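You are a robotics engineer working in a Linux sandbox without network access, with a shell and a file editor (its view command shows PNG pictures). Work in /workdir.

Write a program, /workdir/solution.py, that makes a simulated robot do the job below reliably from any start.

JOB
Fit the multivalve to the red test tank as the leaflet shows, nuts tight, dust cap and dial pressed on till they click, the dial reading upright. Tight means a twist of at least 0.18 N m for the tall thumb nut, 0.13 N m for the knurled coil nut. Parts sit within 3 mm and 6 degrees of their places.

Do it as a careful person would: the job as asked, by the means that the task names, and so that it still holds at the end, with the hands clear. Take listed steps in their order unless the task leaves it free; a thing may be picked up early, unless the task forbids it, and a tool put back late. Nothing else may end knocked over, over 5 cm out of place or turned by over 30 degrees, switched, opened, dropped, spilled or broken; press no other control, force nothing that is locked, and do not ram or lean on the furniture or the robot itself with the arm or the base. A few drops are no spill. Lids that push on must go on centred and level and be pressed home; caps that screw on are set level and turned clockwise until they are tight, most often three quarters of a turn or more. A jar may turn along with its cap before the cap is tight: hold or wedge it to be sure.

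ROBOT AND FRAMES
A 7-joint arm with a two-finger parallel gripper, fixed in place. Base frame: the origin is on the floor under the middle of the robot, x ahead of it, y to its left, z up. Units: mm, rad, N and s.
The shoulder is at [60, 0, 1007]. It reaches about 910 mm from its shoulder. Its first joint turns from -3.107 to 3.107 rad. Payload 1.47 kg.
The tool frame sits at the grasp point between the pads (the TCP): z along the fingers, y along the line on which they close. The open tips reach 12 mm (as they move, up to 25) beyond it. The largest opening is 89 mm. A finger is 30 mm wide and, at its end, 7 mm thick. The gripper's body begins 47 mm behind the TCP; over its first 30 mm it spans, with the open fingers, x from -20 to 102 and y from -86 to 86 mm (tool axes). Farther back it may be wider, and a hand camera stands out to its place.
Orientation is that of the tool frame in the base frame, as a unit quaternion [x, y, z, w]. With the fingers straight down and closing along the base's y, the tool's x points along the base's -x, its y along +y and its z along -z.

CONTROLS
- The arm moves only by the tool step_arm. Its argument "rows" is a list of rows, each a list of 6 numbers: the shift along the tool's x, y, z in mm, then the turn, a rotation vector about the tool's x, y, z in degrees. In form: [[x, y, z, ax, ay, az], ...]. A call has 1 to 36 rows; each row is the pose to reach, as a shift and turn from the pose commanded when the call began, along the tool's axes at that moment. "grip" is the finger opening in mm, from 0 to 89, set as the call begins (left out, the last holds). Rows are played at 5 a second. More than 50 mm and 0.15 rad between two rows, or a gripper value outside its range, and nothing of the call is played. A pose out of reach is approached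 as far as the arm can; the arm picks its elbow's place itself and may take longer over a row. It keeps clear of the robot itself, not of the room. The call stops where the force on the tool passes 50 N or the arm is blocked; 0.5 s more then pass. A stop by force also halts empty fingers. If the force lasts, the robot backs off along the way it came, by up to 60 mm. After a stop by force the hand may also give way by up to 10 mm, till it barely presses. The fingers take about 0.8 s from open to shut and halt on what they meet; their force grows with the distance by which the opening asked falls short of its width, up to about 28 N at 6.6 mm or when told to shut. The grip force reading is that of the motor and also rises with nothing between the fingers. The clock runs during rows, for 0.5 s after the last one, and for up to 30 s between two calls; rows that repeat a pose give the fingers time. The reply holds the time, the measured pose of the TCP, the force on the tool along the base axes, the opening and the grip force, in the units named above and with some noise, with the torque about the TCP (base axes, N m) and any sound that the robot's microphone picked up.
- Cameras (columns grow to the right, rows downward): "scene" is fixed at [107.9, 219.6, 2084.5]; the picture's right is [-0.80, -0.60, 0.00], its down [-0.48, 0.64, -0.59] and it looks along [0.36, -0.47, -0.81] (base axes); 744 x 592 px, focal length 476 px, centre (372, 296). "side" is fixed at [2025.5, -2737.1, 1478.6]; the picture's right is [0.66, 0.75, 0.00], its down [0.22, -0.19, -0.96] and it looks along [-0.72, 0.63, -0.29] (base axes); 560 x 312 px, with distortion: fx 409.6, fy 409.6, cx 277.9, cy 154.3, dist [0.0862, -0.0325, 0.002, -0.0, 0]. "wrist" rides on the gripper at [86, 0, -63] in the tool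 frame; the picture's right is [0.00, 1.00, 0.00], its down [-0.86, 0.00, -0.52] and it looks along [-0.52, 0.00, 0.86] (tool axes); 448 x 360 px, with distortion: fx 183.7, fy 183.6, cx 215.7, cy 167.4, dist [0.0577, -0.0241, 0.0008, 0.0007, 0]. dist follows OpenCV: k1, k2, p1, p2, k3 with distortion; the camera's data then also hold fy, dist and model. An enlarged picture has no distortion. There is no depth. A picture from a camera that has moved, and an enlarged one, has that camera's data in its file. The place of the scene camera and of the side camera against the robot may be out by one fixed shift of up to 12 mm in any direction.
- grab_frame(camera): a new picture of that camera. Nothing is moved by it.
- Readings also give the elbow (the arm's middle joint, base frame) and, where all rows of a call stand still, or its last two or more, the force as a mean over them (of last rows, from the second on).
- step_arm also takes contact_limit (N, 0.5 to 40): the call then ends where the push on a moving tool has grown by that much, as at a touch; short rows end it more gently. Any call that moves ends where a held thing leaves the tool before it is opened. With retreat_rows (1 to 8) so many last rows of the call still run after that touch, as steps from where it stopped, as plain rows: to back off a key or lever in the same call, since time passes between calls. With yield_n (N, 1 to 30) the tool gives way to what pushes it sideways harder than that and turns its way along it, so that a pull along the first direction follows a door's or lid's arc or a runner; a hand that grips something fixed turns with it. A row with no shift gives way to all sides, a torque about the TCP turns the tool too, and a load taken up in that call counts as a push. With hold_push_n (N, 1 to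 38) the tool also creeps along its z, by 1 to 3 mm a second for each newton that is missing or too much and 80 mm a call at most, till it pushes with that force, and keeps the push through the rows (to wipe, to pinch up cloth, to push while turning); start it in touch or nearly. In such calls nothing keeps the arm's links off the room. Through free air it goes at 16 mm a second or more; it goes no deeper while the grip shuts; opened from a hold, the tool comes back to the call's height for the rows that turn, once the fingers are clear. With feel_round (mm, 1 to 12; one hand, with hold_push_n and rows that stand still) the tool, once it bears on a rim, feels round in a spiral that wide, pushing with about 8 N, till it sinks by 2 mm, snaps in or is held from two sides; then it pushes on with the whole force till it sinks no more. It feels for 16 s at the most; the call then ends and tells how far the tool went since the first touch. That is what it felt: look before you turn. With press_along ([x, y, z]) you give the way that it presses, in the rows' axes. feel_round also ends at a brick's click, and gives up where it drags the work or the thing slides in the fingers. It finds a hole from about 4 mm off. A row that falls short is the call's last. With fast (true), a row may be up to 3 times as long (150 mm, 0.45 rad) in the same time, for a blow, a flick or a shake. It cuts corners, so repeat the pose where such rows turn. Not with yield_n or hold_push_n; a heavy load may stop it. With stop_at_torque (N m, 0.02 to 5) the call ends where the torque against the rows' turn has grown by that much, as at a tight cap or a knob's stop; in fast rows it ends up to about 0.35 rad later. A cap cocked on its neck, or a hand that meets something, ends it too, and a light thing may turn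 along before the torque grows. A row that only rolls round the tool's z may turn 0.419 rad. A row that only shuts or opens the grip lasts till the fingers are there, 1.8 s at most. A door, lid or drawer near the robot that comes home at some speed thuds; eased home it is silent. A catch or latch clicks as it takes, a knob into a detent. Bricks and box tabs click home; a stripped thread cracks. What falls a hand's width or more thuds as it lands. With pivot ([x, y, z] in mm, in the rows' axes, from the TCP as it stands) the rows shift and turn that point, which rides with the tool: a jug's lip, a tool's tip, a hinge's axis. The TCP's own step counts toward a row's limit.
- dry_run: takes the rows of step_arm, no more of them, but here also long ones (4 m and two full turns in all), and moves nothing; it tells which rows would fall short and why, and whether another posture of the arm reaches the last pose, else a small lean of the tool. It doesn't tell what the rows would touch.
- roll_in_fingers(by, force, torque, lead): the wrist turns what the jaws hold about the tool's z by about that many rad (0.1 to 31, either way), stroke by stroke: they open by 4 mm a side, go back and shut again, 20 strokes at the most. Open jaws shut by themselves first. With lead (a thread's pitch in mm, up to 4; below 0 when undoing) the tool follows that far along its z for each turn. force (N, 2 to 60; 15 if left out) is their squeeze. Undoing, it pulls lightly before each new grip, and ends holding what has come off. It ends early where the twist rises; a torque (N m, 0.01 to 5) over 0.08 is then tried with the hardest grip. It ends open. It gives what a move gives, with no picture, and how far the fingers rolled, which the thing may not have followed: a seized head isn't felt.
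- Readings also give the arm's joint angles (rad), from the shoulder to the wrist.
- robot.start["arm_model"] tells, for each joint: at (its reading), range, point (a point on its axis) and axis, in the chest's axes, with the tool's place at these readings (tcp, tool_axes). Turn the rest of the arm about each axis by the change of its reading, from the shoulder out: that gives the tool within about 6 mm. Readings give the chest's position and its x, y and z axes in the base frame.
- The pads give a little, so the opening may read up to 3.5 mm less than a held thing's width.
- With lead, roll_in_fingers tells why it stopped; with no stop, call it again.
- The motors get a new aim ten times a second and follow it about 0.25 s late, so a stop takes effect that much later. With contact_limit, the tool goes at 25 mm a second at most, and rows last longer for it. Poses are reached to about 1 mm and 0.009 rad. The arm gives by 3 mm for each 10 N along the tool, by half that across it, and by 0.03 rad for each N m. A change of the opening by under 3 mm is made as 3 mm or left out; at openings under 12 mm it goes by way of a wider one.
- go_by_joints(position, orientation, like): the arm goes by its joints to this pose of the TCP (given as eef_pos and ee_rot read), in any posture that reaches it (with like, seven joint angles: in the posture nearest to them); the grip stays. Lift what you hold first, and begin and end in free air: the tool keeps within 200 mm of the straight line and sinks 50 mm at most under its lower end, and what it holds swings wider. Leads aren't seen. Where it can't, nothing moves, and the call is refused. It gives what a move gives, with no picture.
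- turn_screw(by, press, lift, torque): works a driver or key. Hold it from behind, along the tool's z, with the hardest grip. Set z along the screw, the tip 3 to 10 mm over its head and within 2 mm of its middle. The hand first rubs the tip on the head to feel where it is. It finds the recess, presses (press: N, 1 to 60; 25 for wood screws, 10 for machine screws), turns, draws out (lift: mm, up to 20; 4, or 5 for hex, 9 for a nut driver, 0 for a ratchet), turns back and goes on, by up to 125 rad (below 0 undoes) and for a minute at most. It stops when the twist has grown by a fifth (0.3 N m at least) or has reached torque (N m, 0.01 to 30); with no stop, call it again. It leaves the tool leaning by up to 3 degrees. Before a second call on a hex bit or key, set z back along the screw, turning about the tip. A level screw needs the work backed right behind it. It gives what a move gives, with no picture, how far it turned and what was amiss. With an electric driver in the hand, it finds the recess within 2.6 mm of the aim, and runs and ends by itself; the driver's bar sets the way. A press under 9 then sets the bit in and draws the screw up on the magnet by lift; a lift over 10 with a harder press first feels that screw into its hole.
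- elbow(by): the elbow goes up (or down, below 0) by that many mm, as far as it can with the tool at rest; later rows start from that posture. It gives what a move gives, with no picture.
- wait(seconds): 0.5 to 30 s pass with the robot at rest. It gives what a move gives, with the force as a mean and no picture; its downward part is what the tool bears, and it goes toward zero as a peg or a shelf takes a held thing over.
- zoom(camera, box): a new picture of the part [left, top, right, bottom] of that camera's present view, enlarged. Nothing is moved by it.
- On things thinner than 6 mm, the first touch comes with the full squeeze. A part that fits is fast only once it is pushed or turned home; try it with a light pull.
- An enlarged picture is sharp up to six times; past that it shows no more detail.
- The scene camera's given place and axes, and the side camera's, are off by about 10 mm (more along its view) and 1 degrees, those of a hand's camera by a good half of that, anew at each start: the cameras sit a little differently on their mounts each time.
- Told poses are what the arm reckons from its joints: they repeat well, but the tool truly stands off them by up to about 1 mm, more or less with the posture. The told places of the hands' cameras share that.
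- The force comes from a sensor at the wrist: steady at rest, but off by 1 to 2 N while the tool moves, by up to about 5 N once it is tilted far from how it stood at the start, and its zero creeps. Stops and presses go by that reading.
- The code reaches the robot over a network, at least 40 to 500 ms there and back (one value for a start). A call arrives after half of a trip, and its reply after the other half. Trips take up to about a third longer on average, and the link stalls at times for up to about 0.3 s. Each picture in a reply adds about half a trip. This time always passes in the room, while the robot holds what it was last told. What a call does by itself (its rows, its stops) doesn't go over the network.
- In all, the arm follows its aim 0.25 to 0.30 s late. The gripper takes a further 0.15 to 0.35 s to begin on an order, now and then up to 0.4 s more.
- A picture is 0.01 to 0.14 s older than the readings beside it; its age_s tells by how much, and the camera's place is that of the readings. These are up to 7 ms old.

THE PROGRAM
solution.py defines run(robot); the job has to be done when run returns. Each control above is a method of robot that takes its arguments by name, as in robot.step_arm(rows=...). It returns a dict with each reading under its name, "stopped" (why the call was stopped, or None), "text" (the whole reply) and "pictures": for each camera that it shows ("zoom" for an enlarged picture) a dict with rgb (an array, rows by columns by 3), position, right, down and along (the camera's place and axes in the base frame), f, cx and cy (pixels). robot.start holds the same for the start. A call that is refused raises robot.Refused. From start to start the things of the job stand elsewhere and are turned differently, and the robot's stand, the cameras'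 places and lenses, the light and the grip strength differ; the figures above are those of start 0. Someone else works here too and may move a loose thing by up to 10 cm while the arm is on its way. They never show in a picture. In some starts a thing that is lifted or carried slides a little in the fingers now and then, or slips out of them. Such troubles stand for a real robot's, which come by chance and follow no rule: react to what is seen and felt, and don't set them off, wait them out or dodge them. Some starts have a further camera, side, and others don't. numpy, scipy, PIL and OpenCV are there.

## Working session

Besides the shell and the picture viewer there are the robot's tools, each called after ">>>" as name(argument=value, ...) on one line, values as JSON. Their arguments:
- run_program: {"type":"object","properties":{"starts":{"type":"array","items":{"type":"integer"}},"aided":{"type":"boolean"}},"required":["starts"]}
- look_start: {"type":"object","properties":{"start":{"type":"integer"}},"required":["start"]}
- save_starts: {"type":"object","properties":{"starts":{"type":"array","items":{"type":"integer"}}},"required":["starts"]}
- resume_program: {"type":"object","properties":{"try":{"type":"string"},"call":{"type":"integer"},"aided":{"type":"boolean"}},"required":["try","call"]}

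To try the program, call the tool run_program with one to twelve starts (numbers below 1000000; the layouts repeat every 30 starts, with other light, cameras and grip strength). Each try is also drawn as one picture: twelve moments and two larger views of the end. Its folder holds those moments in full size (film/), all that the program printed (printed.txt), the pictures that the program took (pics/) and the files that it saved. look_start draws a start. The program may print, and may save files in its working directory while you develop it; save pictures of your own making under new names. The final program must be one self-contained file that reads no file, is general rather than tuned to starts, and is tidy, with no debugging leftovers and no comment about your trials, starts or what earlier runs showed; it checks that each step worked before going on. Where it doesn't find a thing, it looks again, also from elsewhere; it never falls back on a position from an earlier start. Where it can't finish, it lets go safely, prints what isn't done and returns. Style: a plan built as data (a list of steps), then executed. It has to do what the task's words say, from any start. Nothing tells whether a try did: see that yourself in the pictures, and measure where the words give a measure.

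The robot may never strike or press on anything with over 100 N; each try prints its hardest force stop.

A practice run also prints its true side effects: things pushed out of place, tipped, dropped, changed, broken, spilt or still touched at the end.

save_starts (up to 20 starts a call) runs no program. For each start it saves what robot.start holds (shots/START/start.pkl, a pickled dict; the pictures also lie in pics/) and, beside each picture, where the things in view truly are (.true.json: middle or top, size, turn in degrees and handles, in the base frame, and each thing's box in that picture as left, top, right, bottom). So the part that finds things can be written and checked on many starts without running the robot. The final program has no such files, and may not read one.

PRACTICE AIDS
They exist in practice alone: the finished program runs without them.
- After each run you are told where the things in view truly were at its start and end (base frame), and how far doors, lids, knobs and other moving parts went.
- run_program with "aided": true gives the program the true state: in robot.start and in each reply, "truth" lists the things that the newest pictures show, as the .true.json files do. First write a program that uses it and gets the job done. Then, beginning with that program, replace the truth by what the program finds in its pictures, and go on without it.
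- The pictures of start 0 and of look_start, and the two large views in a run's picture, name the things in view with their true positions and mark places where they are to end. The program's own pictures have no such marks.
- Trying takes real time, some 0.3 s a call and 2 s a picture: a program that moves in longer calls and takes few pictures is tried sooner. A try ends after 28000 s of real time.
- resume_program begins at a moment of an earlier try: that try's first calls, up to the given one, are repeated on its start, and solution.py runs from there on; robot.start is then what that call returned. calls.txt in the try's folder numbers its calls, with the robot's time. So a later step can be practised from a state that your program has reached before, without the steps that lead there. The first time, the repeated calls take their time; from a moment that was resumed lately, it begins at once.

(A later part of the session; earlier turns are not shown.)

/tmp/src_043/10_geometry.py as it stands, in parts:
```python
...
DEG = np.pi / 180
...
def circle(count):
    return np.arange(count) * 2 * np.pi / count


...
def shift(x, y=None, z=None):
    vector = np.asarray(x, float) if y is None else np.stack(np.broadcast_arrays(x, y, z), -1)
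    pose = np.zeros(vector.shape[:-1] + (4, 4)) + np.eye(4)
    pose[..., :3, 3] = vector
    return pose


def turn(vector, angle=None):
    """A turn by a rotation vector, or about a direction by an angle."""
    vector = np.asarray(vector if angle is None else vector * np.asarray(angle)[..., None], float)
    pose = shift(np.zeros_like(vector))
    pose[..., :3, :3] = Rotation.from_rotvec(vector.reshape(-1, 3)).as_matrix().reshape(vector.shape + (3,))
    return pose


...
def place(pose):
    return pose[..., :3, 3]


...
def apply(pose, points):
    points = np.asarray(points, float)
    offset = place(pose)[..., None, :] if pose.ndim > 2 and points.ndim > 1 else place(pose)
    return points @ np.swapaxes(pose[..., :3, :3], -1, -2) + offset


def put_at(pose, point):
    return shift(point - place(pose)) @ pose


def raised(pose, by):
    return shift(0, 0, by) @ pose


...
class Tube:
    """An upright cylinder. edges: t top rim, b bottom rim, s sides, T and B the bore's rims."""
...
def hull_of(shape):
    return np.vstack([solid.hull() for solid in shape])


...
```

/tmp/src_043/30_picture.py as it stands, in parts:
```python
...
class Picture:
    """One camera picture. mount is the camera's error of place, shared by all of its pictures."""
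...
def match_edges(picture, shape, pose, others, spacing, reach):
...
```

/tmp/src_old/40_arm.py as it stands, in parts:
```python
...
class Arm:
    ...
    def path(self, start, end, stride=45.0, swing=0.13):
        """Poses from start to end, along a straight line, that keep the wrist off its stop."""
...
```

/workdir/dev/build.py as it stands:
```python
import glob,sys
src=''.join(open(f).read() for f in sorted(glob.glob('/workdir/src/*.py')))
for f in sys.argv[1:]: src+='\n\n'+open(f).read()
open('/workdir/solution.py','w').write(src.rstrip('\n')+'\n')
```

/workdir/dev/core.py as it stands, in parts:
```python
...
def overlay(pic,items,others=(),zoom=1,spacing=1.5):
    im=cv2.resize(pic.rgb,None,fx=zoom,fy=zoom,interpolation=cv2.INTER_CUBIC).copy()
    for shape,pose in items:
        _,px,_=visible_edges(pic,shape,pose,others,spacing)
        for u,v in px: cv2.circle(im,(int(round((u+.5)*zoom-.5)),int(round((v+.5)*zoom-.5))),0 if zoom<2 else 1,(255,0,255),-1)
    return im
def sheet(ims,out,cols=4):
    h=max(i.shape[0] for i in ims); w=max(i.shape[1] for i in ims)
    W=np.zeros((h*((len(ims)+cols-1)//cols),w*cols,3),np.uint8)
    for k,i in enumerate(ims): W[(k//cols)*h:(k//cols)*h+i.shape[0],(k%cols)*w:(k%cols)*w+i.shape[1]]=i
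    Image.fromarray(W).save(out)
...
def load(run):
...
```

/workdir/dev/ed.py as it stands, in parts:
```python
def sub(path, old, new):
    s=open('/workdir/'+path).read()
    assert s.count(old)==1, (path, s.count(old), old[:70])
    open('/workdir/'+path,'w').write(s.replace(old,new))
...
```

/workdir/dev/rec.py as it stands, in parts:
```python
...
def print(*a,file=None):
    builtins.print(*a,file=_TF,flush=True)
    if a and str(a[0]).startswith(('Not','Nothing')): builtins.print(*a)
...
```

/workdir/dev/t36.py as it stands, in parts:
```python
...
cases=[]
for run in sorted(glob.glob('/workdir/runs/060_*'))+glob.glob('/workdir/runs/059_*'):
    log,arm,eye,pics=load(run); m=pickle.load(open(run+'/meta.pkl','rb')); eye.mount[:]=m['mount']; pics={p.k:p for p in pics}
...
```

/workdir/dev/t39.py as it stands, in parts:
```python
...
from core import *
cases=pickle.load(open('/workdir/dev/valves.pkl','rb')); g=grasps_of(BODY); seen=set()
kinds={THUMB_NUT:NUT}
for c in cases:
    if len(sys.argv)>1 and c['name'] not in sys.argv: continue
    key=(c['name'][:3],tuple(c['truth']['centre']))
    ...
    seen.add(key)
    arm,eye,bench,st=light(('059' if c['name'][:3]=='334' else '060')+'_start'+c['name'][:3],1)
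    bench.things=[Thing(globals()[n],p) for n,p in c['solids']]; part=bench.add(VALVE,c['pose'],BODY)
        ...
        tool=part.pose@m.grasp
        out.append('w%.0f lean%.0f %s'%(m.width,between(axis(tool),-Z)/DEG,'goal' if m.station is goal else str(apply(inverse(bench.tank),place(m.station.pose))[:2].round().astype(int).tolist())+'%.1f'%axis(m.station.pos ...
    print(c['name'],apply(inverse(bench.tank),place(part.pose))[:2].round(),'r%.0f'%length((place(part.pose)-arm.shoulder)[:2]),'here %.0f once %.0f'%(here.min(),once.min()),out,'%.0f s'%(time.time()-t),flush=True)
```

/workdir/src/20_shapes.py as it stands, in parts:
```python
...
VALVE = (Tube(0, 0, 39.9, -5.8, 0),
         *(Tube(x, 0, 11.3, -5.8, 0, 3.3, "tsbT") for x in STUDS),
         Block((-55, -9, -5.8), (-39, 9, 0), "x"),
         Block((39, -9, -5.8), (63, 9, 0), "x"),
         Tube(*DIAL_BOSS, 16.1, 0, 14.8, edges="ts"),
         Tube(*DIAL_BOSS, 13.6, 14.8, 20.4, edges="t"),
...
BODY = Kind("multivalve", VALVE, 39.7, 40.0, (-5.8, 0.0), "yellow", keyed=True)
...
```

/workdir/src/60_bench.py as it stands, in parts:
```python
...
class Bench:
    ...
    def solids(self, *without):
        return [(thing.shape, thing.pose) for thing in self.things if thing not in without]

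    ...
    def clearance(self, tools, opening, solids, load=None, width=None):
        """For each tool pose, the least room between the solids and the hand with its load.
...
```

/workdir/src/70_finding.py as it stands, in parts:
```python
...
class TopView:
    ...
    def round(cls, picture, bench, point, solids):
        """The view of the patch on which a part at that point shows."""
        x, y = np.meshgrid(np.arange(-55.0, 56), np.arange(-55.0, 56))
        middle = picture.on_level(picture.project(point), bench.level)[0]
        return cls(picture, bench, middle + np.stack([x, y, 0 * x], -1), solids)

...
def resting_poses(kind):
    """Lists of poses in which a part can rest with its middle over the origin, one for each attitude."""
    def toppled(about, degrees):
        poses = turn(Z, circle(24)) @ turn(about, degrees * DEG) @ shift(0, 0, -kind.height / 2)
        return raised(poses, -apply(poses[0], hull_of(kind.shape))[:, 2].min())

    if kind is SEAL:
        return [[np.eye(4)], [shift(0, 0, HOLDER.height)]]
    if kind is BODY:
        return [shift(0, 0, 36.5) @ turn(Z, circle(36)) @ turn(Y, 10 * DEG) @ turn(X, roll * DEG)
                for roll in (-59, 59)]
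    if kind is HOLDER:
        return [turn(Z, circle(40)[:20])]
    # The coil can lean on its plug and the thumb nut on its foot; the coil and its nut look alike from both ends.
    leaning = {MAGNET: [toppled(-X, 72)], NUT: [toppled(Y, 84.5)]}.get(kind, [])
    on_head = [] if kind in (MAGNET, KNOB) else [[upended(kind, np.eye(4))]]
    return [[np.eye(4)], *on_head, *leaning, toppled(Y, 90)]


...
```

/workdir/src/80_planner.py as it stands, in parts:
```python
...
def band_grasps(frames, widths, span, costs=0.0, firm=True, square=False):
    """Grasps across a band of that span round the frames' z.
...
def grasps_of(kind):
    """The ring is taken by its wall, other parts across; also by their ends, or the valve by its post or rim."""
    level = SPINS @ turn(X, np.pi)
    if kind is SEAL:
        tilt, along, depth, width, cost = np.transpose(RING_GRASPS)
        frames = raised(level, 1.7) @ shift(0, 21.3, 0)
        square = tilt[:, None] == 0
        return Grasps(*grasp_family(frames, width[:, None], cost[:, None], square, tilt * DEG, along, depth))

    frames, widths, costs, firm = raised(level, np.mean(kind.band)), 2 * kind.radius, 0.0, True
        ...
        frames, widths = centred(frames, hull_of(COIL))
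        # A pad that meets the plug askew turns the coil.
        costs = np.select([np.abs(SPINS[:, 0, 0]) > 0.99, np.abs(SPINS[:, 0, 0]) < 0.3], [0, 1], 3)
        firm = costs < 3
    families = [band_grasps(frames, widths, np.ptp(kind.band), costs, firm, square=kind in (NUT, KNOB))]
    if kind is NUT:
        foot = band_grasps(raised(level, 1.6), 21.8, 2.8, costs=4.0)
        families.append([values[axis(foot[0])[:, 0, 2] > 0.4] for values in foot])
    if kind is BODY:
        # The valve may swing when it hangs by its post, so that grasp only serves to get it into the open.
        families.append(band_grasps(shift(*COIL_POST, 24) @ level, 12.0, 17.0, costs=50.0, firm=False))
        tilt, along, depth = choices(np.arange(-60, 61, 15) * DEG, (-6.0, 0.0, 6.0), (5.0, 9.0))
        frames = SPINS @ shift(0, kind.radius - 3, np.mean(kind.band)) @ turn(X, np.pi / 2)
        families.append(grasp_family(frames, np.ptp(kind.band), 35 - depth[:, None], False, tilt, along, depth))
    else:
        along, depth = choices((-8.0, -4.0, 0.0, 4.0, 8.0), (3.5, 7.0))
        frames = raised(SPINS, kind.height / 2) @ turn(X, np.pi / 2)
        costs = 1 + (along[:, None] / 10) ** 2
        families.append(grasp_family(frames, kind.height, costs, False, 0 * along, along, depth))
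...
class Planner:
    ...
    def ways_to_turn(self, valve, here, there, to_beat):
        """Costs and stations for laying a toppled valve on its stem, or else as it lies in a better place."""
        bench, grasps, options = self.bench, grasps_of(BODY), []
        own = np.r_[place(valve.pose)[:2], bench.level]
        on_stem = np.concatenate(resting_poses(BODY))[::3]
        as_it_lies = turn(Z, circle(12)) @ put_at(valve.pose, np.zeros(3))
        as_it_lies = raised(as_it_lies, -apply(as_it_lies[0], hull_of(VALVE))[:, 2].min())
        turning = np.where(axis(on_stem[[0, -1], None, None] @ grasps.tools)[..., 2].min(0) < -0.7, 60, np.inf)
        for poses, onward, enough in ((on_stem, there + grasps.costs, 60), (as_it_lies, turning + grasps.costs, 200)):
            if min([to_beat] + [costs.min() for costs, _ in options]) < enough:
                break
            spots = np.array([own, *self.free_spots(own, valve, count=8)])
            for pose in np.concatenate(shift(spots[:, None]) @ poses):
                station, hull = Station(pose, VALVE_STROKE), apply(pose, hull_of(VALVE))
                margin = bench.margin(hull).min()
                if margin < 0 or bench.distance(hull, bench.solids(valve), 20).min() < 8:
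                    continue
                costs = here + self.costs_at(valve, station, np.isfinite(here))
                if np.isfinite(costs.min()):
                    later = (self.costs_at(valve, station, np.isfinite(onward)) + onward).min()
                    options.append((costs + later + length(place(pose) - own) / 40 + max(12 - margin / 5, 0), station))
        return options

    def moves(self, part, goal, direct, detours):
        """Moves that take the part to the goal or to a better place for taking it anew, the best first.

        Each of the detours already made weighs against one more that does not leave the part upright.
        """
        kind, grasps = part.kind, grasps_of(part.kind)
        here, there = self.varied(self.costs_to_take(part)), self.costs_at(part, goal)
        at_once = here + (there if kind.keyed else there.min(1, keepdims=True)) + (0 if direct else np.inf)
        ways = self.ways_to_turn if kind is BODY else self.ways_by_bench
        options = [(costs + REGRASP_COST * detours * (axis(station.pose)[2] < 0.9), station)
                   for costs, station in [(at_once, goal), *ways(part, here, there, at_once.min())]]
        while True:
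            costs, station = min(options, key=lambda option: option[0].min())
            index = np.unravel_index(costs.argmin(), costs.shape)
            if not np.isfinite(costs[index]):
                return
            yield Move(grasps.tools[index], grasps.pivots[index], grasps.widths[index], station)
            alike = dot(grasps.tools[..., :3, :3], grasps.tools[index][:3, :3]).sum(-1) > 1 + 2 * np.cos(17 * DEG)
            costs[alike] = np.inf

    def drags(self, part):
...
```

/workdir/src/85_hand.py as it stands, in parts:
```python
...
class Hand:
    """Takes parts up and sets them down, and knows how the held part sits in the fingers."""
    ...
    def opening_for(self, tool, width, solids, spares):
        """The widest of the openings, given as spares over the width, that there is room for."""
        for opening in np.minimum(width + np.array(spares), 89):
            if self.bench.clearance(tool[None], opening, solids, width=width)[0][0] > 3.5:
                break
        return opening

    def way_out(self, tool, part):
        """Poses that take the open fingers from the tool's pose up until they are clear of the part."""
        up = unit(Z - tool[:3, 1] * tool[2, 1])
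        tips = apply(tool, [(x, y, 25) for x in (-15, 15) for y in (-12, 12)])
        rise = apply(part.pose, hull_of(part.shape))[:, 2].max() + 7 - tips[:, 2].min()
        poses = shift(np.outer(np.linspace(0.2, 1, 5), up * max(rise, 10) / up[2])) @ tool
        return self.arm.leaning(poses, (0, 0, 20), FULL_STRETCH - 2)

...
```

```bash
cd /workdir && for s in 223 222; do echo == $s; sed -n '/===== multivalve/,$p' runs/061_start$s/trace.txt | grep -v " see \| base \|visit\|trim\|lower False" | cut -c1-170 | uniq | awk '!(/no way to take/ && c++>1)' | head -30; done; sed -n '/take multivalve \[40/,/take multivalve \[-164/p' runs/061_start221/trace.txt | cut -c1-200 | uniq -f3 | head -30
cp dev/valves.pkl dev/valves060.pkl; sed -e "s#runs/060_\*'))+glob.glob('/workdir/runs/059_\*')#runs/061_*'))#" -e "s/if n>1/if n>0/" dev/t36.py > /tmp/t36.py; python3 /tmp/t36.py
```

```text
== 223
[51 t101] ===== multivalve on the studs real 220
[56 t107] take multivalve [214, 40] lean 15 w79 -> goal
[61 t122]   reach_round q0.73 n462 [-0.6 -1.  -0.1  0.1  0.1 -0. ] 
[65 t134]   took 79.9
   !! 66 step_arm ['stopped in row 15: the held thing left the tool; the commanded pose is now the measured one']
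Setback: the part slipped out of the fingers.
[85 t159]   fallen multivalve ['0.65/808'] (array([121., 143., -32.]), 134, '') 364 s
[90 t192] take multivalve [120, 143] lean 41 w12 -> ([141, -49], 1)
[90 t192]   no way 0.0
[90 t192] take multivalve [120, 143] lean 41 w12 -> ([-195, -13], 1)
[90 t192]   no way 0.0
[90 t192] take multivalve [120, 143] lean 35 w12 -> ([141, -49], 1)
[90 t192]   no way 0.0
[90 t192] take multivalve [120, 143] lean 41 w12 -> ([237, -133], 1)
[90 t192]   no way 0.0
[90 t192] take multivalve [120, 143] lean 41 w12 -> ([-183, -13], 1)
[90 t192]   no way 0.0
[90 t192] take multivalve [120, 143] lean 41 w12 -> ([-183, -13], 1)
[90 t192]   no way 0.0
[90 t192] take multivalve [120, 143] lean 35 w12 -> ([-195, -13], 1)
[90 t192]   no way 0.0
[90 t192] take multivalve [120, 143] lean 48 w12 -> ([-195, -13], 1)
[90 t192]   no way 0.0
[90 t192] take multivalve [120, 143] lean 35 w12 -> ([237, -133], 1)
[90 t192]   no way 0.0
[90 t192] take multivalve [120, 143] lean 48 w12 -> ([-183, -13], 1)
[90 t192]   no way 0.0
Setback: there is no way to take the multivalve.
[97 t205] take multivalve [120, 143] lean 41 w12 -> ([141, -49], 1)
[97 t205]   no way 0.0
== 222
[54 t106] ===== multivalve on the studs real 229
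[59 t112] take multivalve [214, 41] lean 0 w79 -> goal
[64 t128]   reach_round q0.75 n449 [-0.5  0.2  0.1  0.2  0.  -0. ] 
[68 t139]   took 80.1
   !! 69 step_arm ['stopped in row 11: the held thing left the tool; the commanded pose is now the measured one']
Setback: the part slipped out of the fingers.
[88 t164]   fallen multivalve ['0.61/1134'] (array([128., 116., -40.]), 59, '') 354 s
[94 t197] take multivalve [128, 117] lean 31 w6 -> ([141, -49], 1)
[99 t211]   reach_round q0.68 n290 [ 0.8 -0.3 -0.3 -0.4  0.   0. ] 
[103 t221]   took 5.9
[106 t228]   in hand [-0.89 -0.19  0.26] [0.34 0.26 0.29] q0.73 
[108 t234]   lower True left [0.2  0.01 8.39] dF [0.1 0.6 0.3]
[110 t238]   let go [132, -44]
[120 t243] take multivalve [134, -42] lean 39 w79 -> goal
[125 t261]   reach_round q0.71 n434 [ 0.4 -1.1 -0.4  0.4 -0.3 -0.8] 
[129 t272]   took 78.8
[132 t280]   in hand [ 0.86 -0.4  -0.77] [ 1.32  0.34 -0.75] q0.70 
[135 t287]   lower True left [0.13 0.12 7.58] dF [-0.6  0.   0.6]
[137 t291]   let go [4, 0]
[138 t291]   fault q0.70 n462 [ 0.5  1.5 -0.5  0.2 -0.   0.1] 
Done: multivalve on the studs.
Not ok end
[138 t291] end real 842
[154 t304] take multivalve [40, -138] lean 47 w6 -> ([-171, -25], 1)
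[159 t320]   reach_round q0.73 n411 [ 0.6  0.7  0.5  0.2 -0.7  0.1] 
[161 t325]   lower False left [-0.08 -0.43  0.2 ] dF [0.1 0.  0.2]
[163 t330]   took 6.1
[167 t339]   in hand [-0.35  0.06  0.31] [ 0.31 -0.39 -0.27] q0.72 
[169 t345]   lower True left [0.41 0.27 9.94] dF [0.1 0.1 2.5]
[171 t348]   let go [-164, -32]
   !! 173 dry_run ["would fall short: row 13, 14, 15, 16, 17, 18, 19, 20, 21, 22, 23, 24, 25, 26, 27, 28, 29, 30 (row 13: the arm would meet the robot's body; short by 1.0 mm and 0.07 rad; another pos
[173 t350]   no travel dry_run would fall short: row 13, 14, 15, 16, 17, 18, 19, 20, 21, 22, 23, 24, 25, 26, 27, 28, 29, 30 (row 13: the arm would meet the robot's body; short by 1.
   !! 174 dry_run ["would fall short: row 13, 14, 15, 16, 17, 18, 19, 20, 21, 22, 23, 24, 25, 26, 27 (row 13: the arm would meet the robot's body; short by 1.0 mm and 0.052 rad; another posture of the
[174 t350]   no travel dry_run would fall short: row 13, 14, 15, 16, 17, 18, 19, 20, 21, 22, 23, 24, 25, 26, 27 (row 13: the arm would meet the robot's body; short by 1.0 mm and 0.0
   !! 175 dry_run ["would fall short: row 11, 12, 13, 14, 15, 16, 17, 18, 19, 20, 21, 22, 23, 24, 25, 26, 27, 28, 29, 30 (row 11: the arm would meet the robot's body; short by 2.0 mm and 0.07 rad; ano
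[175 t350]   no travel dry_run would fall short: row 11, 12, 13, 14, 15, 16, 17, 18, 19, 20, 21, 22, 23, 24, 25, 26, 27, 28, 29, 30 (row 11: the arm would meet the robot's body; sho
   !! 176 dry_run ["would fall short: row 10, 11, 12, 13, 14, 15, 16, 17, 18, 19, 20, 21, 22, 23, 24, 25, 26, 27, 28, 29, 30 (row 10: the arm would meet the robot's body; short by 3.0 mm and 0.105 rad
[176 t350]   no travel dry_run would fall short: row 10, 11, 12, 13, 14, 15, 16, 17, 18, 19, 20, 21, 22, 23, 24, 25, 26, 27, 28, 29, 30 (row 10: the arm would meet the robot's body;
   !! 177 dry_run ["would fall short: row 14, 15, 16, 17, 18, 19, 20, 21, 22, 23, 24, 25 (row 14: the arm would meet the robot's body; short by 1.0 mm and 0.105 rad; another posture of the arm reaches
[177 t350]   no travel dry_run would fall short: row 14, 15, 16, 17, 18, 19, 20, 21, 22, 23, 24, 25 (row 14: the arm would meet the robot's body; short by 1.0 mm and 0.105 rad; anot
   !! 178 dry_run ["would fall short: row 14, 15, 16, 17, 18, 19, 20, 21, 22, 23, 24, 25, 26, 27, 28, 29 (row 14: the arm would meet the robot's body; short by 2.0 mm and 0.14 rad; another posture of 
[178 t350]   no travel dry_run would fall short: row 14, 15, 16, 17, 18, 19, 20, 21, 22, 23, 24, 25, 26, 27, 28, 29 (row 14: the arm would meet the robot's body; short by 2.0 mm and
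   !! 179 dry_run ["would fall short: row 14, 15, 16, 17, 18, 19, 20, 21, 22, 23, 24, 25 (row 14: the arm would meet the robot's body; short by 1.0 mm and 0.087 rad; another posture of the arm reaches
[179 t350]   no travel dry_run would fall short: row 14, 15, 16, 17, 18, 19, 20, 21, 22, 23, 24, 25 (row 14: the arm would meet the robot's body; short by 1.0 mm and 0.087 rad; anot
   !! 180 dry_run ["would fall short: row 10, 11, 12, 13, 14, 15, 16, 17, 18, 19, 20, 21, 22, 23, 24, 25, 26, 27 (row 10: the arm would meet the robot's body; short by 3.0 mm and 0.262 rad; another po
[180 t350]   no travel dry_run would fall short: row 10, 11, 12, 13, 14, 15, 16, 17, 18, 19, 20, 21, 22, 23, 24, 25, 26, 27 (row 10: the arm would meet the robot's body; short by 3.
   !! 181 dry_run ["would fall short: row 14, 15, 16, 17, 18, 19, 20, 21, 22, 23, 24, 25, 26, 27, 28, 29 (row 14: the arm would meet the robot's body; short by 1.0 mm and 0.105 rad; another posture of
[181 t350]   no travel dry_run would fall short: row 14, 15, 16, 17, 18, 19, 20, 21, 22, 23, 24, 25, 26, 27, 28, 29 (row 14: the arm would meet the robot's body; short by 1.0 mm and
   !! 182 dry_run ["would fall short: row 13, 14, 15, 16, 17, 18, 19, 20, 21, 22, 23, 24, 25, 26, 27, 28, 29, 30 (row 13: the arm would meet the robot's body; short by 1.0 mm and 0.122 rad; another po
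[182 t350]   no travel dry_run would fall short: row 13, 14, 15, 16, 17, 18, 19, 20, 21, 22, 23, 24, 25, 26, 27, 28, 29, 30 (row 13: the arm would meet the robot's body; short by 1.
   !! 183 dry_run ["would fall short: row 14, 15, 16, 17, 18, 19, 20, 21 (row 14: the arm would meet the robot's body; short by 2.0 mm and 0.087 rad; another posture of the arm reaches the last pose)"
[183 t350]   no travel dry_run would fall short: row 14, 15, 16, 17, 18, 19, 20, 21 (row 14: the arm would meet the robot's body; short by 2.0 mm and 0.087 rad; another posture of t
   !! 184 dry_run ["would fall short: row 11, 12, 13, 14, 15, 16, 17, 18, 19, 20, 21, 22, 23, 24, 25, 26, 27, 28, 29, 30 (row 11: the arm would meet the robot's body; short by 4.0 mm and 0.244 rad; an
13
210/113 3 [860.0, -18.0, 786.0] -21.0 146
210/152 3 [689.0, 263.0, 778.0] -116.0 155
215/172 3 [545.0, 140.0, 810.0] 0.0 0
216/100 3 [948.0, 84.0, 778.0] -128.0 155
217/137 3 [611.0, 616.0, 770.0] 50.0 59
218/82 3 [989.0, 67.0, 778.0] -51.0 155
219/88 3 [646.0, 423.0, 770.0] 42.0 59
221/118 3 [545.0, 640.0, 777.0] -139.0 134
222/82 3 [759.0, 97.0, 770.0] -58.0 59
223/79 3 [808.0, 158.0, 777.0] -128.0 134
224/111 3 [562.0, 298.0, 770.0] -94.0 59
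225/104 3 [824.0, -17.0, 776.0] -37.0 52
226/94 3 [625.0, 68.0, 810.0] -45.0 0
```

View /tmp/a.png

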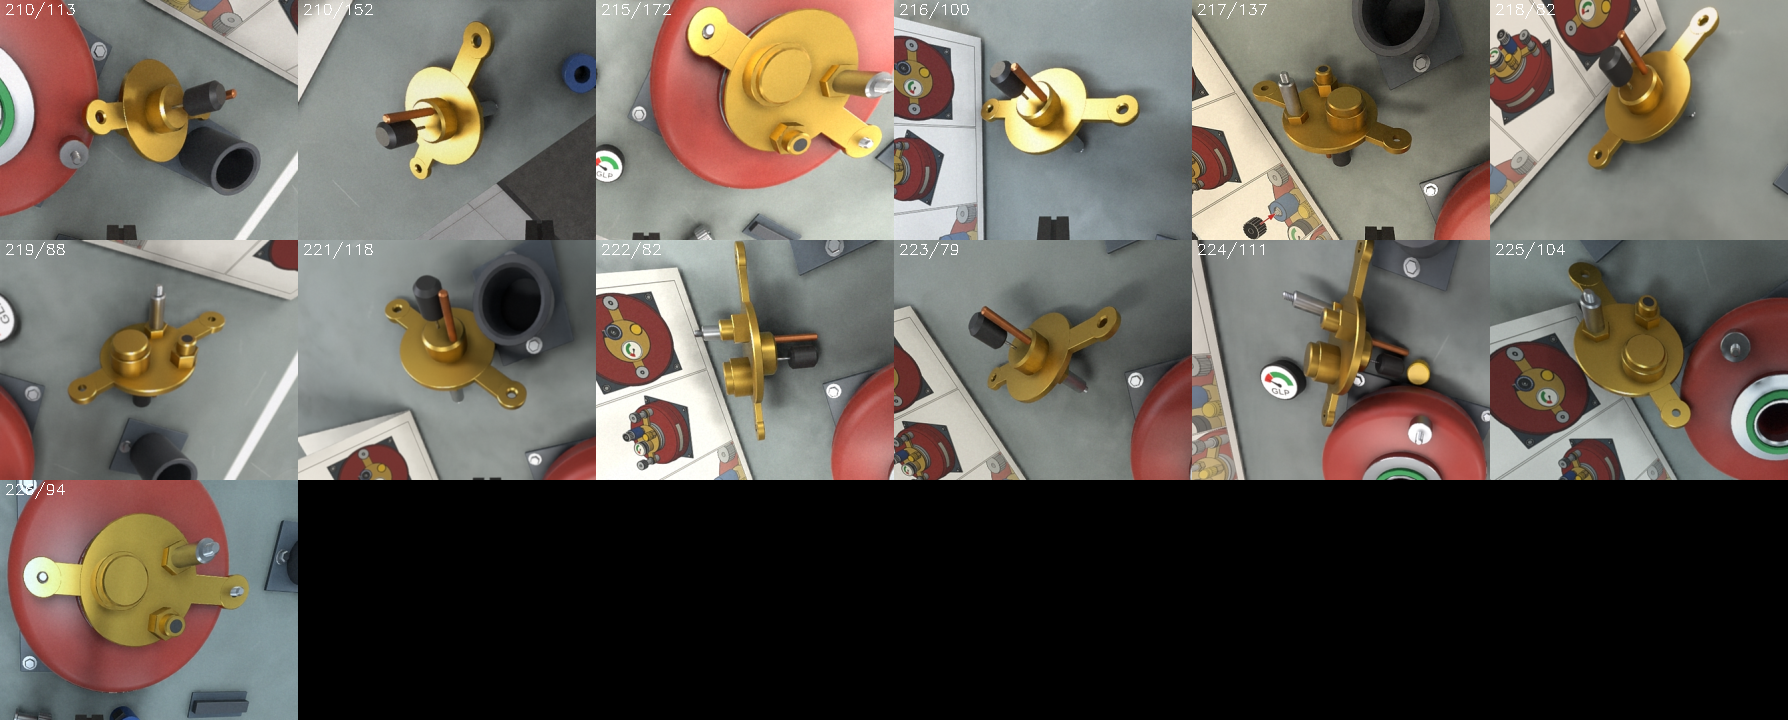

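```bash
cd /workdir && python3 dev/t37.py | cut -c1-80 && cp dev/valves.pkl dev/valves061.pkl && cat > dev/t40.py <<'E'
import sys,time; sys.path.insert(0,'/workdir/dev')
from core import *
cases=[c for f in('060','061') for c in pickle.load(open('/workdir/dev/valves%s.pkl'%f,'rb')) if c['truth']['tilt']>100]
data=[([Picture(*a) for a in c['pics']],c['pose']) for c in cases[:7]]
def sc(shape): return np.mean(np.concatenate([match_edges(p,shape,pose,[(VALVE[:1],pose)],1.5,0.6).support for P,pose in data for p in P]))
print('sides',[(r,round(sc((Tube(0,0,r,-18,-7,edges='s'),)),2)) for r in np.arange(13,18.1,.5)])
for r in (13,14,15,16): print(r,[(z,round(sc((Tube(0,0,r,z,-6,edges='b'),)),2)) for z in range(-26,-14)])
sheet([overlay(P[k],[((Tube(0,0,15.5,-21,-5.8),),pose)],[(VALVE[:1],pose)]) for P,pose in data[:3] for k in range(3)],'/tmp/a.png',3)
E
python3 dev/t40.py | sed 's/np.float64//g'
```

```text
210/113 q0.68 [-21.  28. 159.] z 38.9 point-true [-6.  2.  1.] in part [-6. -0. 
210/152 q0.67 [-116.   -9.  157.] z 27.5 point-true [-9. -9.  6.] in part [13.  
215/172 q0.61 [0. 0. 0.] z 81.5 point-true [-8.  4. -2.] in part [-8.  4. -2.]
216/100 q0.75 [-128.   -8.  157.] z 25.6 point-true [-11.  -7.  12.] in part [14
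217/137 q0.59 [50.  9. 59.] z 37.2 point-true [-3. -2.  1.] in part [-4.  1. -1.
218/82 q0.64 [-51.  -9. 158.] z 27.6 point-true [-21.   2.  23.] in part [-11.  
219/88 q0.59 [ 42.  10. -58.] z 36.4 point-true [-0. -4.  1.] in part [-3. -2. -
221/118 q0.65 [-139.  -17.  136.] z 28.4 point-true [-3.  1.  5.] in part [ 3.  
222/82 q0.61 [-58.  10. -59.] z 36.6 point-true [-4.  0.  2.] in part [-3. -3. -
223/79 q0.65 [-128.  -17.  136.] z 29.3 point-true [-1. -0.  5.] in part [ 3.  4
224/111 q0.57 [-95.  10. -59.] z 37.4 point-true [-7.  3. -2.] in part [-2. -2. 
225/104 q0.64 [-37.  28.  46.] z 45.3 point-true [-6.  5. -2.] in part [-6. -4. 
226/94 q0.66 [-45.  -0.   0.] z 81.2 point-true [ 1. -2. -2.] in part [ 2. -1. -
sides [((13.0), (0.2)), ((13.5), (0.22)), ((14.0), (0.23)), ((14.5), (0.27)), ((15.0), (0.29)), ((15.5), (0.27)), ((16.0), (0.25)), ((16.5), (0.34)), ((17.0), (0.56)), ((17.5), (0.58)), ((18.0), (0.29))]
13 [(-26, (0.16)), (-25, (0.19)), (-24, (0.19)), (-23, (0.17)), (-22, (0.12)), (-21, (0.16)), (-20, (0.23)), (-19, (0.21)), (-18, (0.19)), (-17, (0.18)), (-16, (0.22)), (-15, (0.21))]
14 [(-26, (0.18)), (-25, (0.19)), (-24, (0.21)), (-23, (0.22)), (-22, (0.2)), (-21, (0.26)), (-20, (0.25)), (-19, (0.19)), (-18, (0.17)), (-17, (0.23)), (-16, (0.23)), (-15, (0.21))]
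15 [(-26, (0.19)), (-25, (0.22)), (-24, (0.25)), (-23, (0.33)), (-22, (0.49)), (-21, (0.41)), (-20, (0.23)), (-19, (0.18)), (-18, (0.25)), (-17, (0.27)), (-16, (0.26)), (-15, (0.22))]
16 [(-26, (0.22)), (-25, (0.23)), (-24, (0.31)), (-23, (0.42)), (-22, (0.38)), (-21, (0.24)), (-20, (0.23)), (-19, (0.3)), (-18, (0.35)), (-17, (0.28)), (-16, (0.23)), (-15, (0.21))]
```

View /tmp/a.png

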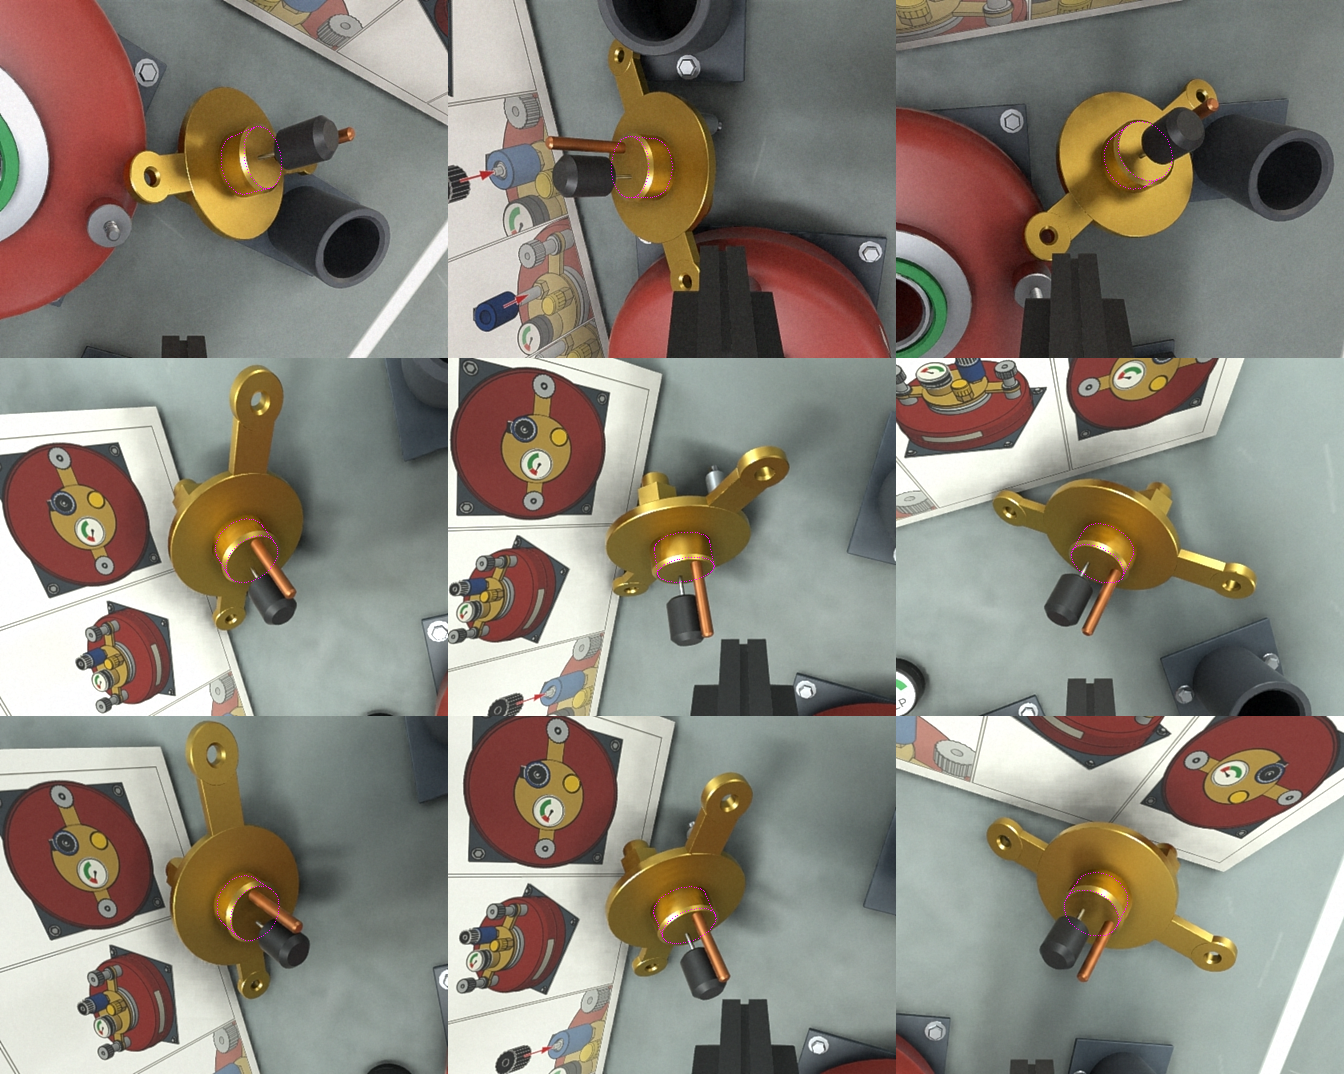

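```bash
cd /workdir && grep -n "resting_poses" src/*.py && python3 - <<'E'
import sys; sys.path.insert(0,'dev')
from ed import block, sub
sub('src/70_finding.py','''        return [shift(0, 0, 36.5) @ turn(Z, circle(36)) @ turn(Y, 10 * DEG) @ turn(X, roll * DEG)
                for roll in (-59, 59)]
''','''        # On its stem to either side, then on its back to either side.
        return [shift(0, 0, height) @ turn(Z, circle(12)) @ turn(Y, pitch * DEG) @ turn(X, roll * DEG)
                for height, pitch, roll in ((36.5, 10, -59), (36.5, 10, 59), (30.8, -21, -131), (28.8, -17, 136))]
''')
sub('src/80_planner.py','''        """Costs and stations for laying a toppled valve on its stem, or else as it lies in a better place."""''','''        """Costs and stations for laying a toppled valve on its stem, or else first on its back in a better place."""''')
sub('src/80_planner.py','''        on_stem = np.concatenate(resting_poses(BODY))[::3]
        as_it_lies = turn(Z, circle(12)) @ put_at(valve.pose, np.zeros(3))
        as_it_lies = raised(as_it_lies, -apply(as_it_lies[0], hull_of(VALVE))[:, 2].min())
''','''        on_stem, on_back = np.reshape(resting_poses(BODY), (2, -1, 4, 4))
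''')
sub('src/80_planner.py','(as_it_lies, turning + grasps.costs, 200)','(on_back, turning + grasps.costs, 200)')
sub('src/80_planner.py','''    if kind is BODY:
        # The valve may swing''','''    if kind is BODY:
        families.append(band_grasps(raised(level, -13), 34.6, 12.0, costs=10.0, firm=False))
        # The valve may swing''')
sub('src/80_planner.py','or the valve by its post or rim."""','the valve by its hub, post or rim."""')
sub('src/80_planner.py','''            costs[alike] = np.inf
''','''            for costs, _ in options:
                costs[alike] = np.inf
''')
s=open('dev/t39.py').read()
s=s.replace("cases=pickle.load(open('/workdir/dev/valves.pkl','rb'))","cases=[dict(c,run=f) for f in('060','061') for c in pickle.load(open('/workdir/dev/valves%s.pkl'%f,'rb'))]")
s=s.replace("if len(sys.argv)>1 and c['name'] not in sys.argv: continue","if (len(sys.argv)>1 and c['name'] not in sys.argv) or (len(sys.argv)==1 and c['truth']['tilt']<100): continue").replace("else '060')","else c['run'])")
s=s.replace("        out.append('w%.0f","""        hand=Hand(arm,eye,bench,pl); op=hand.opening_for(tool,m.width,bench.solids(part),(16,12,9,6)); room,_=bench.clearance(np.array([tool,*hand.way_out(tool,part)]),op,bench.solids())
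        out.append('X'*int(room.min()<min(room[0]-1,1))+'w%.0f""").replace("0),3):","0),4):")
open('dev/t39.py','w').write(s)
E
timeout 570 python3 dev/t39.py
```

```text
src/70_finding.py:126:def resting_poses(kind):
src/70_finding.py:291:        for poses in resting_poses(kind) if spot is not None else ():
src/80_planner.py:211:            lying = shift(spot) @ resting_poses(kind)[-1][::2]
src/80_planner.py:221:        on_stem = np.concatenate(resting_poses(BODY))[::3]
210/114 [127.  49.] r794 here 1 once inf ['w35 lean52 [-195, 119]0.5', 'w35 lean52 [-195, 119]0.5'] 4 s
334/13 [163. 167.] r808 here 12 once inf ['w35 lean31 [129, 11]-0.6', 'w35 lean20 [-87, 119]-0.6', 'w35 lean24 [129, 11]-0.6', 'w35 lean32 [237, -133]-0.6'] 10 s
334/48 [155. 177.] r811 here 12 once inf ['w35 lean29 [129, 119]-0.6', 'w35 lean30 [237, -133]-0.6', 'w79 lean31 [225, -61]-0.6', 'w35 lean46 [237, -133]-0.6'] 8 s
210/113 [125.  50.] r793 here 1 once inf ['w35 lean52 [-195, 119]0.5', 'w35 lean52 [-195, 119]0.5'] 4 s
210/152 [-194.  134.] r681 here 1 once inf ['w35 lean49 [-159, -121]0.5'] 5 s
216/100 [167. 191.] r889 here inf once inf [] 7 s
218/82 [160. 203.] r928 here inf once inf [] 5 s
221/118 [202. 106.] r806 here 40 once inf ['w12 lean27 [129, 119]-0.7', 'w6 lean54 [45, -145]-0.7', 'w12 lean34 [45, -145]-0.7', 'Xw12 lean47 [-123, 95]-0.7'] 7 s
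223/79 [113. 143.] r762 here 2 once inf ['w35 lean44 [141, -49]0.5', 'w35 lean44 [141, -49]0.5', 'Xw12 lean35 [141, -49]0.5', 'Xw12 lean35 [141, -49]0.5'] 7 s
```

```bash
cd /workdir && ls dev runs | head -150 && python3 dev/build.py dev/rec.py dev/trace.py dev/drop.py && wc -l solution.py && cat dev/drop.py dev/verify.py
```

```text
dev:
base.py
boot.py
build.py
calls.py
clean_v1.py
clean_v2.py
clean_v3.py
contact.py
core.py
dr.py
drop.py
ed.py
fallen
flip.py
geom.py
geom14.pkl
geom14b.pkl
geom2.py
hung.py
j.py
lib.py
lk.py
loop.py
mont.py
ov.py
pics.py
pr.sh
rec.py
show.py
slips.py
stop1.py
sum.sh
t1.py
t10.py
t11.py
t12.py
t2.py
t20.py
t21.py
t22.py
t23.py
t24.py
t25.py
t26.py
t27.py
t28.py
t29.py
t3.py
t30.py
t31.py
t32.py
t33.py
t34.py
t35.py
t36.py
t37.py
t38.py
t39.py
t4.py
t40.py
t5.py
t6.py
t7.py
t8.py
t9.py
trace.py
valves.pkl
valves060.pkl
valves061.pkl
verify.py
x1.py
x10.py
x11.py
x2.py
x3.py
x4.py
x5.py
x6.py
x7.py
x8.py
x9.py
y1.py

runs:
001_start0
003_start12
004_start12
005_start12
006_start12
007_start15
008_start15
009_start15
026_start2
026_start9
027_start1
027_start10
027_start14
027_start17
027_start18
027_start3
027_start4
027_start5
027_start7
027_start8
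028_start5
029_start1
029_start5
030_start1
031_start4
031_start5
032_start0
032_start14
032_start33
032_start4
032_start47
032_start5
033_start0
033_start1
033_start14
033_start2
033_start7
033_start9
034_start10
034_start12
034_start15
034_start16
034_start18
034_start3
034_start31
034_start37
034_start39
034_start45
034_start7
034_start8
035_start11
035_start13
035_start17
035_start18
035_start19
035_start37
035_start46
035_start6
035_start7
035_start8
036_start0
036_start1
036_start10
036_start12
036_start14
2755 solution.py
# dev only: lets parts fall part of the way through their first carry to the seat
_travel2=Bench.travel
_D={'done':set()}
DROPS=('multivalve',); END=2
def travel(self,end,load=None):
    f=_T['fitter']; kind=f.hand.part.kind if load is not None else None
    if kind and kind.name in DROPS and kind not in _D['done'] and f.hand.move.station.final:
        arm=self.arm; way=self.route(arm.aim,end,arm.opening,self.solids(),load)
        if way:
            _D['done'].add(kind)
            pts=np.array([place(p@f.hand.held) for p in way]); s=np.r_[0,np.cumsum(length(np.diff(pts,axis=0)))]
            rng=np.random.default_rng(int(abs(_T['start0']['eef_pos'][0]*10+_T['start0']['eef_pos'][1]*1000))+SALT*(kind is not BODY)*len(_D['done']))
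            over=np.flatnonzero((length((pts-place(self.tank))[:,:2])<75)&(length((pts-pts[-1])[:,:2])>8))
            k=int(np.searchsorted(s,rng.uniform(0.05,0.95)*s[-1])) if kind is BODY else int(rng.choice(over)) if len(over) else len(way)-1
            arm.follow(way[:k+1])
            with suppress(Dropped): arm.grip(89 if kind is BODY else arm.opening+10)
            arm.call('wait',seconds=2.0)
            _T['robot'].grab_frame(camera='wrist'); tr=_T['robot'].log[-1][2].get('truth') or []
            t=[(apply(inverse(self.tank),np.array(o['centre'])).round().tolist(),o['tilt']) for o in tr if o['name'].endswith(kind.name)]
            note('DROP',kind.name,apply(inverse(self.tank),pts[k]).round(),'->',t)
            arm.go([raised(arm.aim,30)])
            raise Dropped('induced')
    return _travel2(self,end,load)
Bench.travel=travel
SALT=1
_attempt2=Fitter.attempt
def attempt(self,step):
    if PLAN.index(step)>=END: raise SystemError('end')
    return _attempt2(self,step)
Fitter.attempt=attempt
import sys,re,numpy as np
# reads "start N" / "truly, at the start" / "truly, at the end" lines from stdin
SEAT={'valve coil':[(20.8,19.2,841)],'tall thumb nut':[(-62.7,0,838),(70.3,0,838)],'dust cap':[(17.8,-23.2,840)],'level dial':[(-17.5,0,844)],'knurled coil nut':[(20.8,17.2,862)],'multivalve':[(3.8,0,810)],'seal ring':[(0,0,812)]}
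def parse(l): return [(n.strip(),np.array(eval(p)),float(t)) for n,p,t in re.findall(r'([a-z ]+) middle (\[[^]]*\]), turned (-?[\d.]+)',l)]
for l in sys.stdin:
    n,a,b=l.split('|'); v=[x for x in parse(a) if x[0]=='multivalve'][0]; y=np.radians(v[2]); Rm=np.array([[np.cos(y),-np.sin(y)],[np.sin(y),np.cos(y)]])
    tank=v[1][:2]-Rm@(213.5,40); out=[]; names=[]
    for name,p,t in parse(b):
        if name not in SEAT: continue
        q=np.r_[Rm.T@(p[:2]-tank),p[2]]; d=min(np.linalg.norm(q-s) for s in SEAT[name]); names.append(name)
        out.append((d,abs((t-v[2]+180)%360-180) if name in('multivalve','valve coil','level dial') else 0))
    out=np.array(out); print(n,'parts',len(out),'worst place %.1f mm, worst turn %.0f deg'%tuple(out.max(0)))
```

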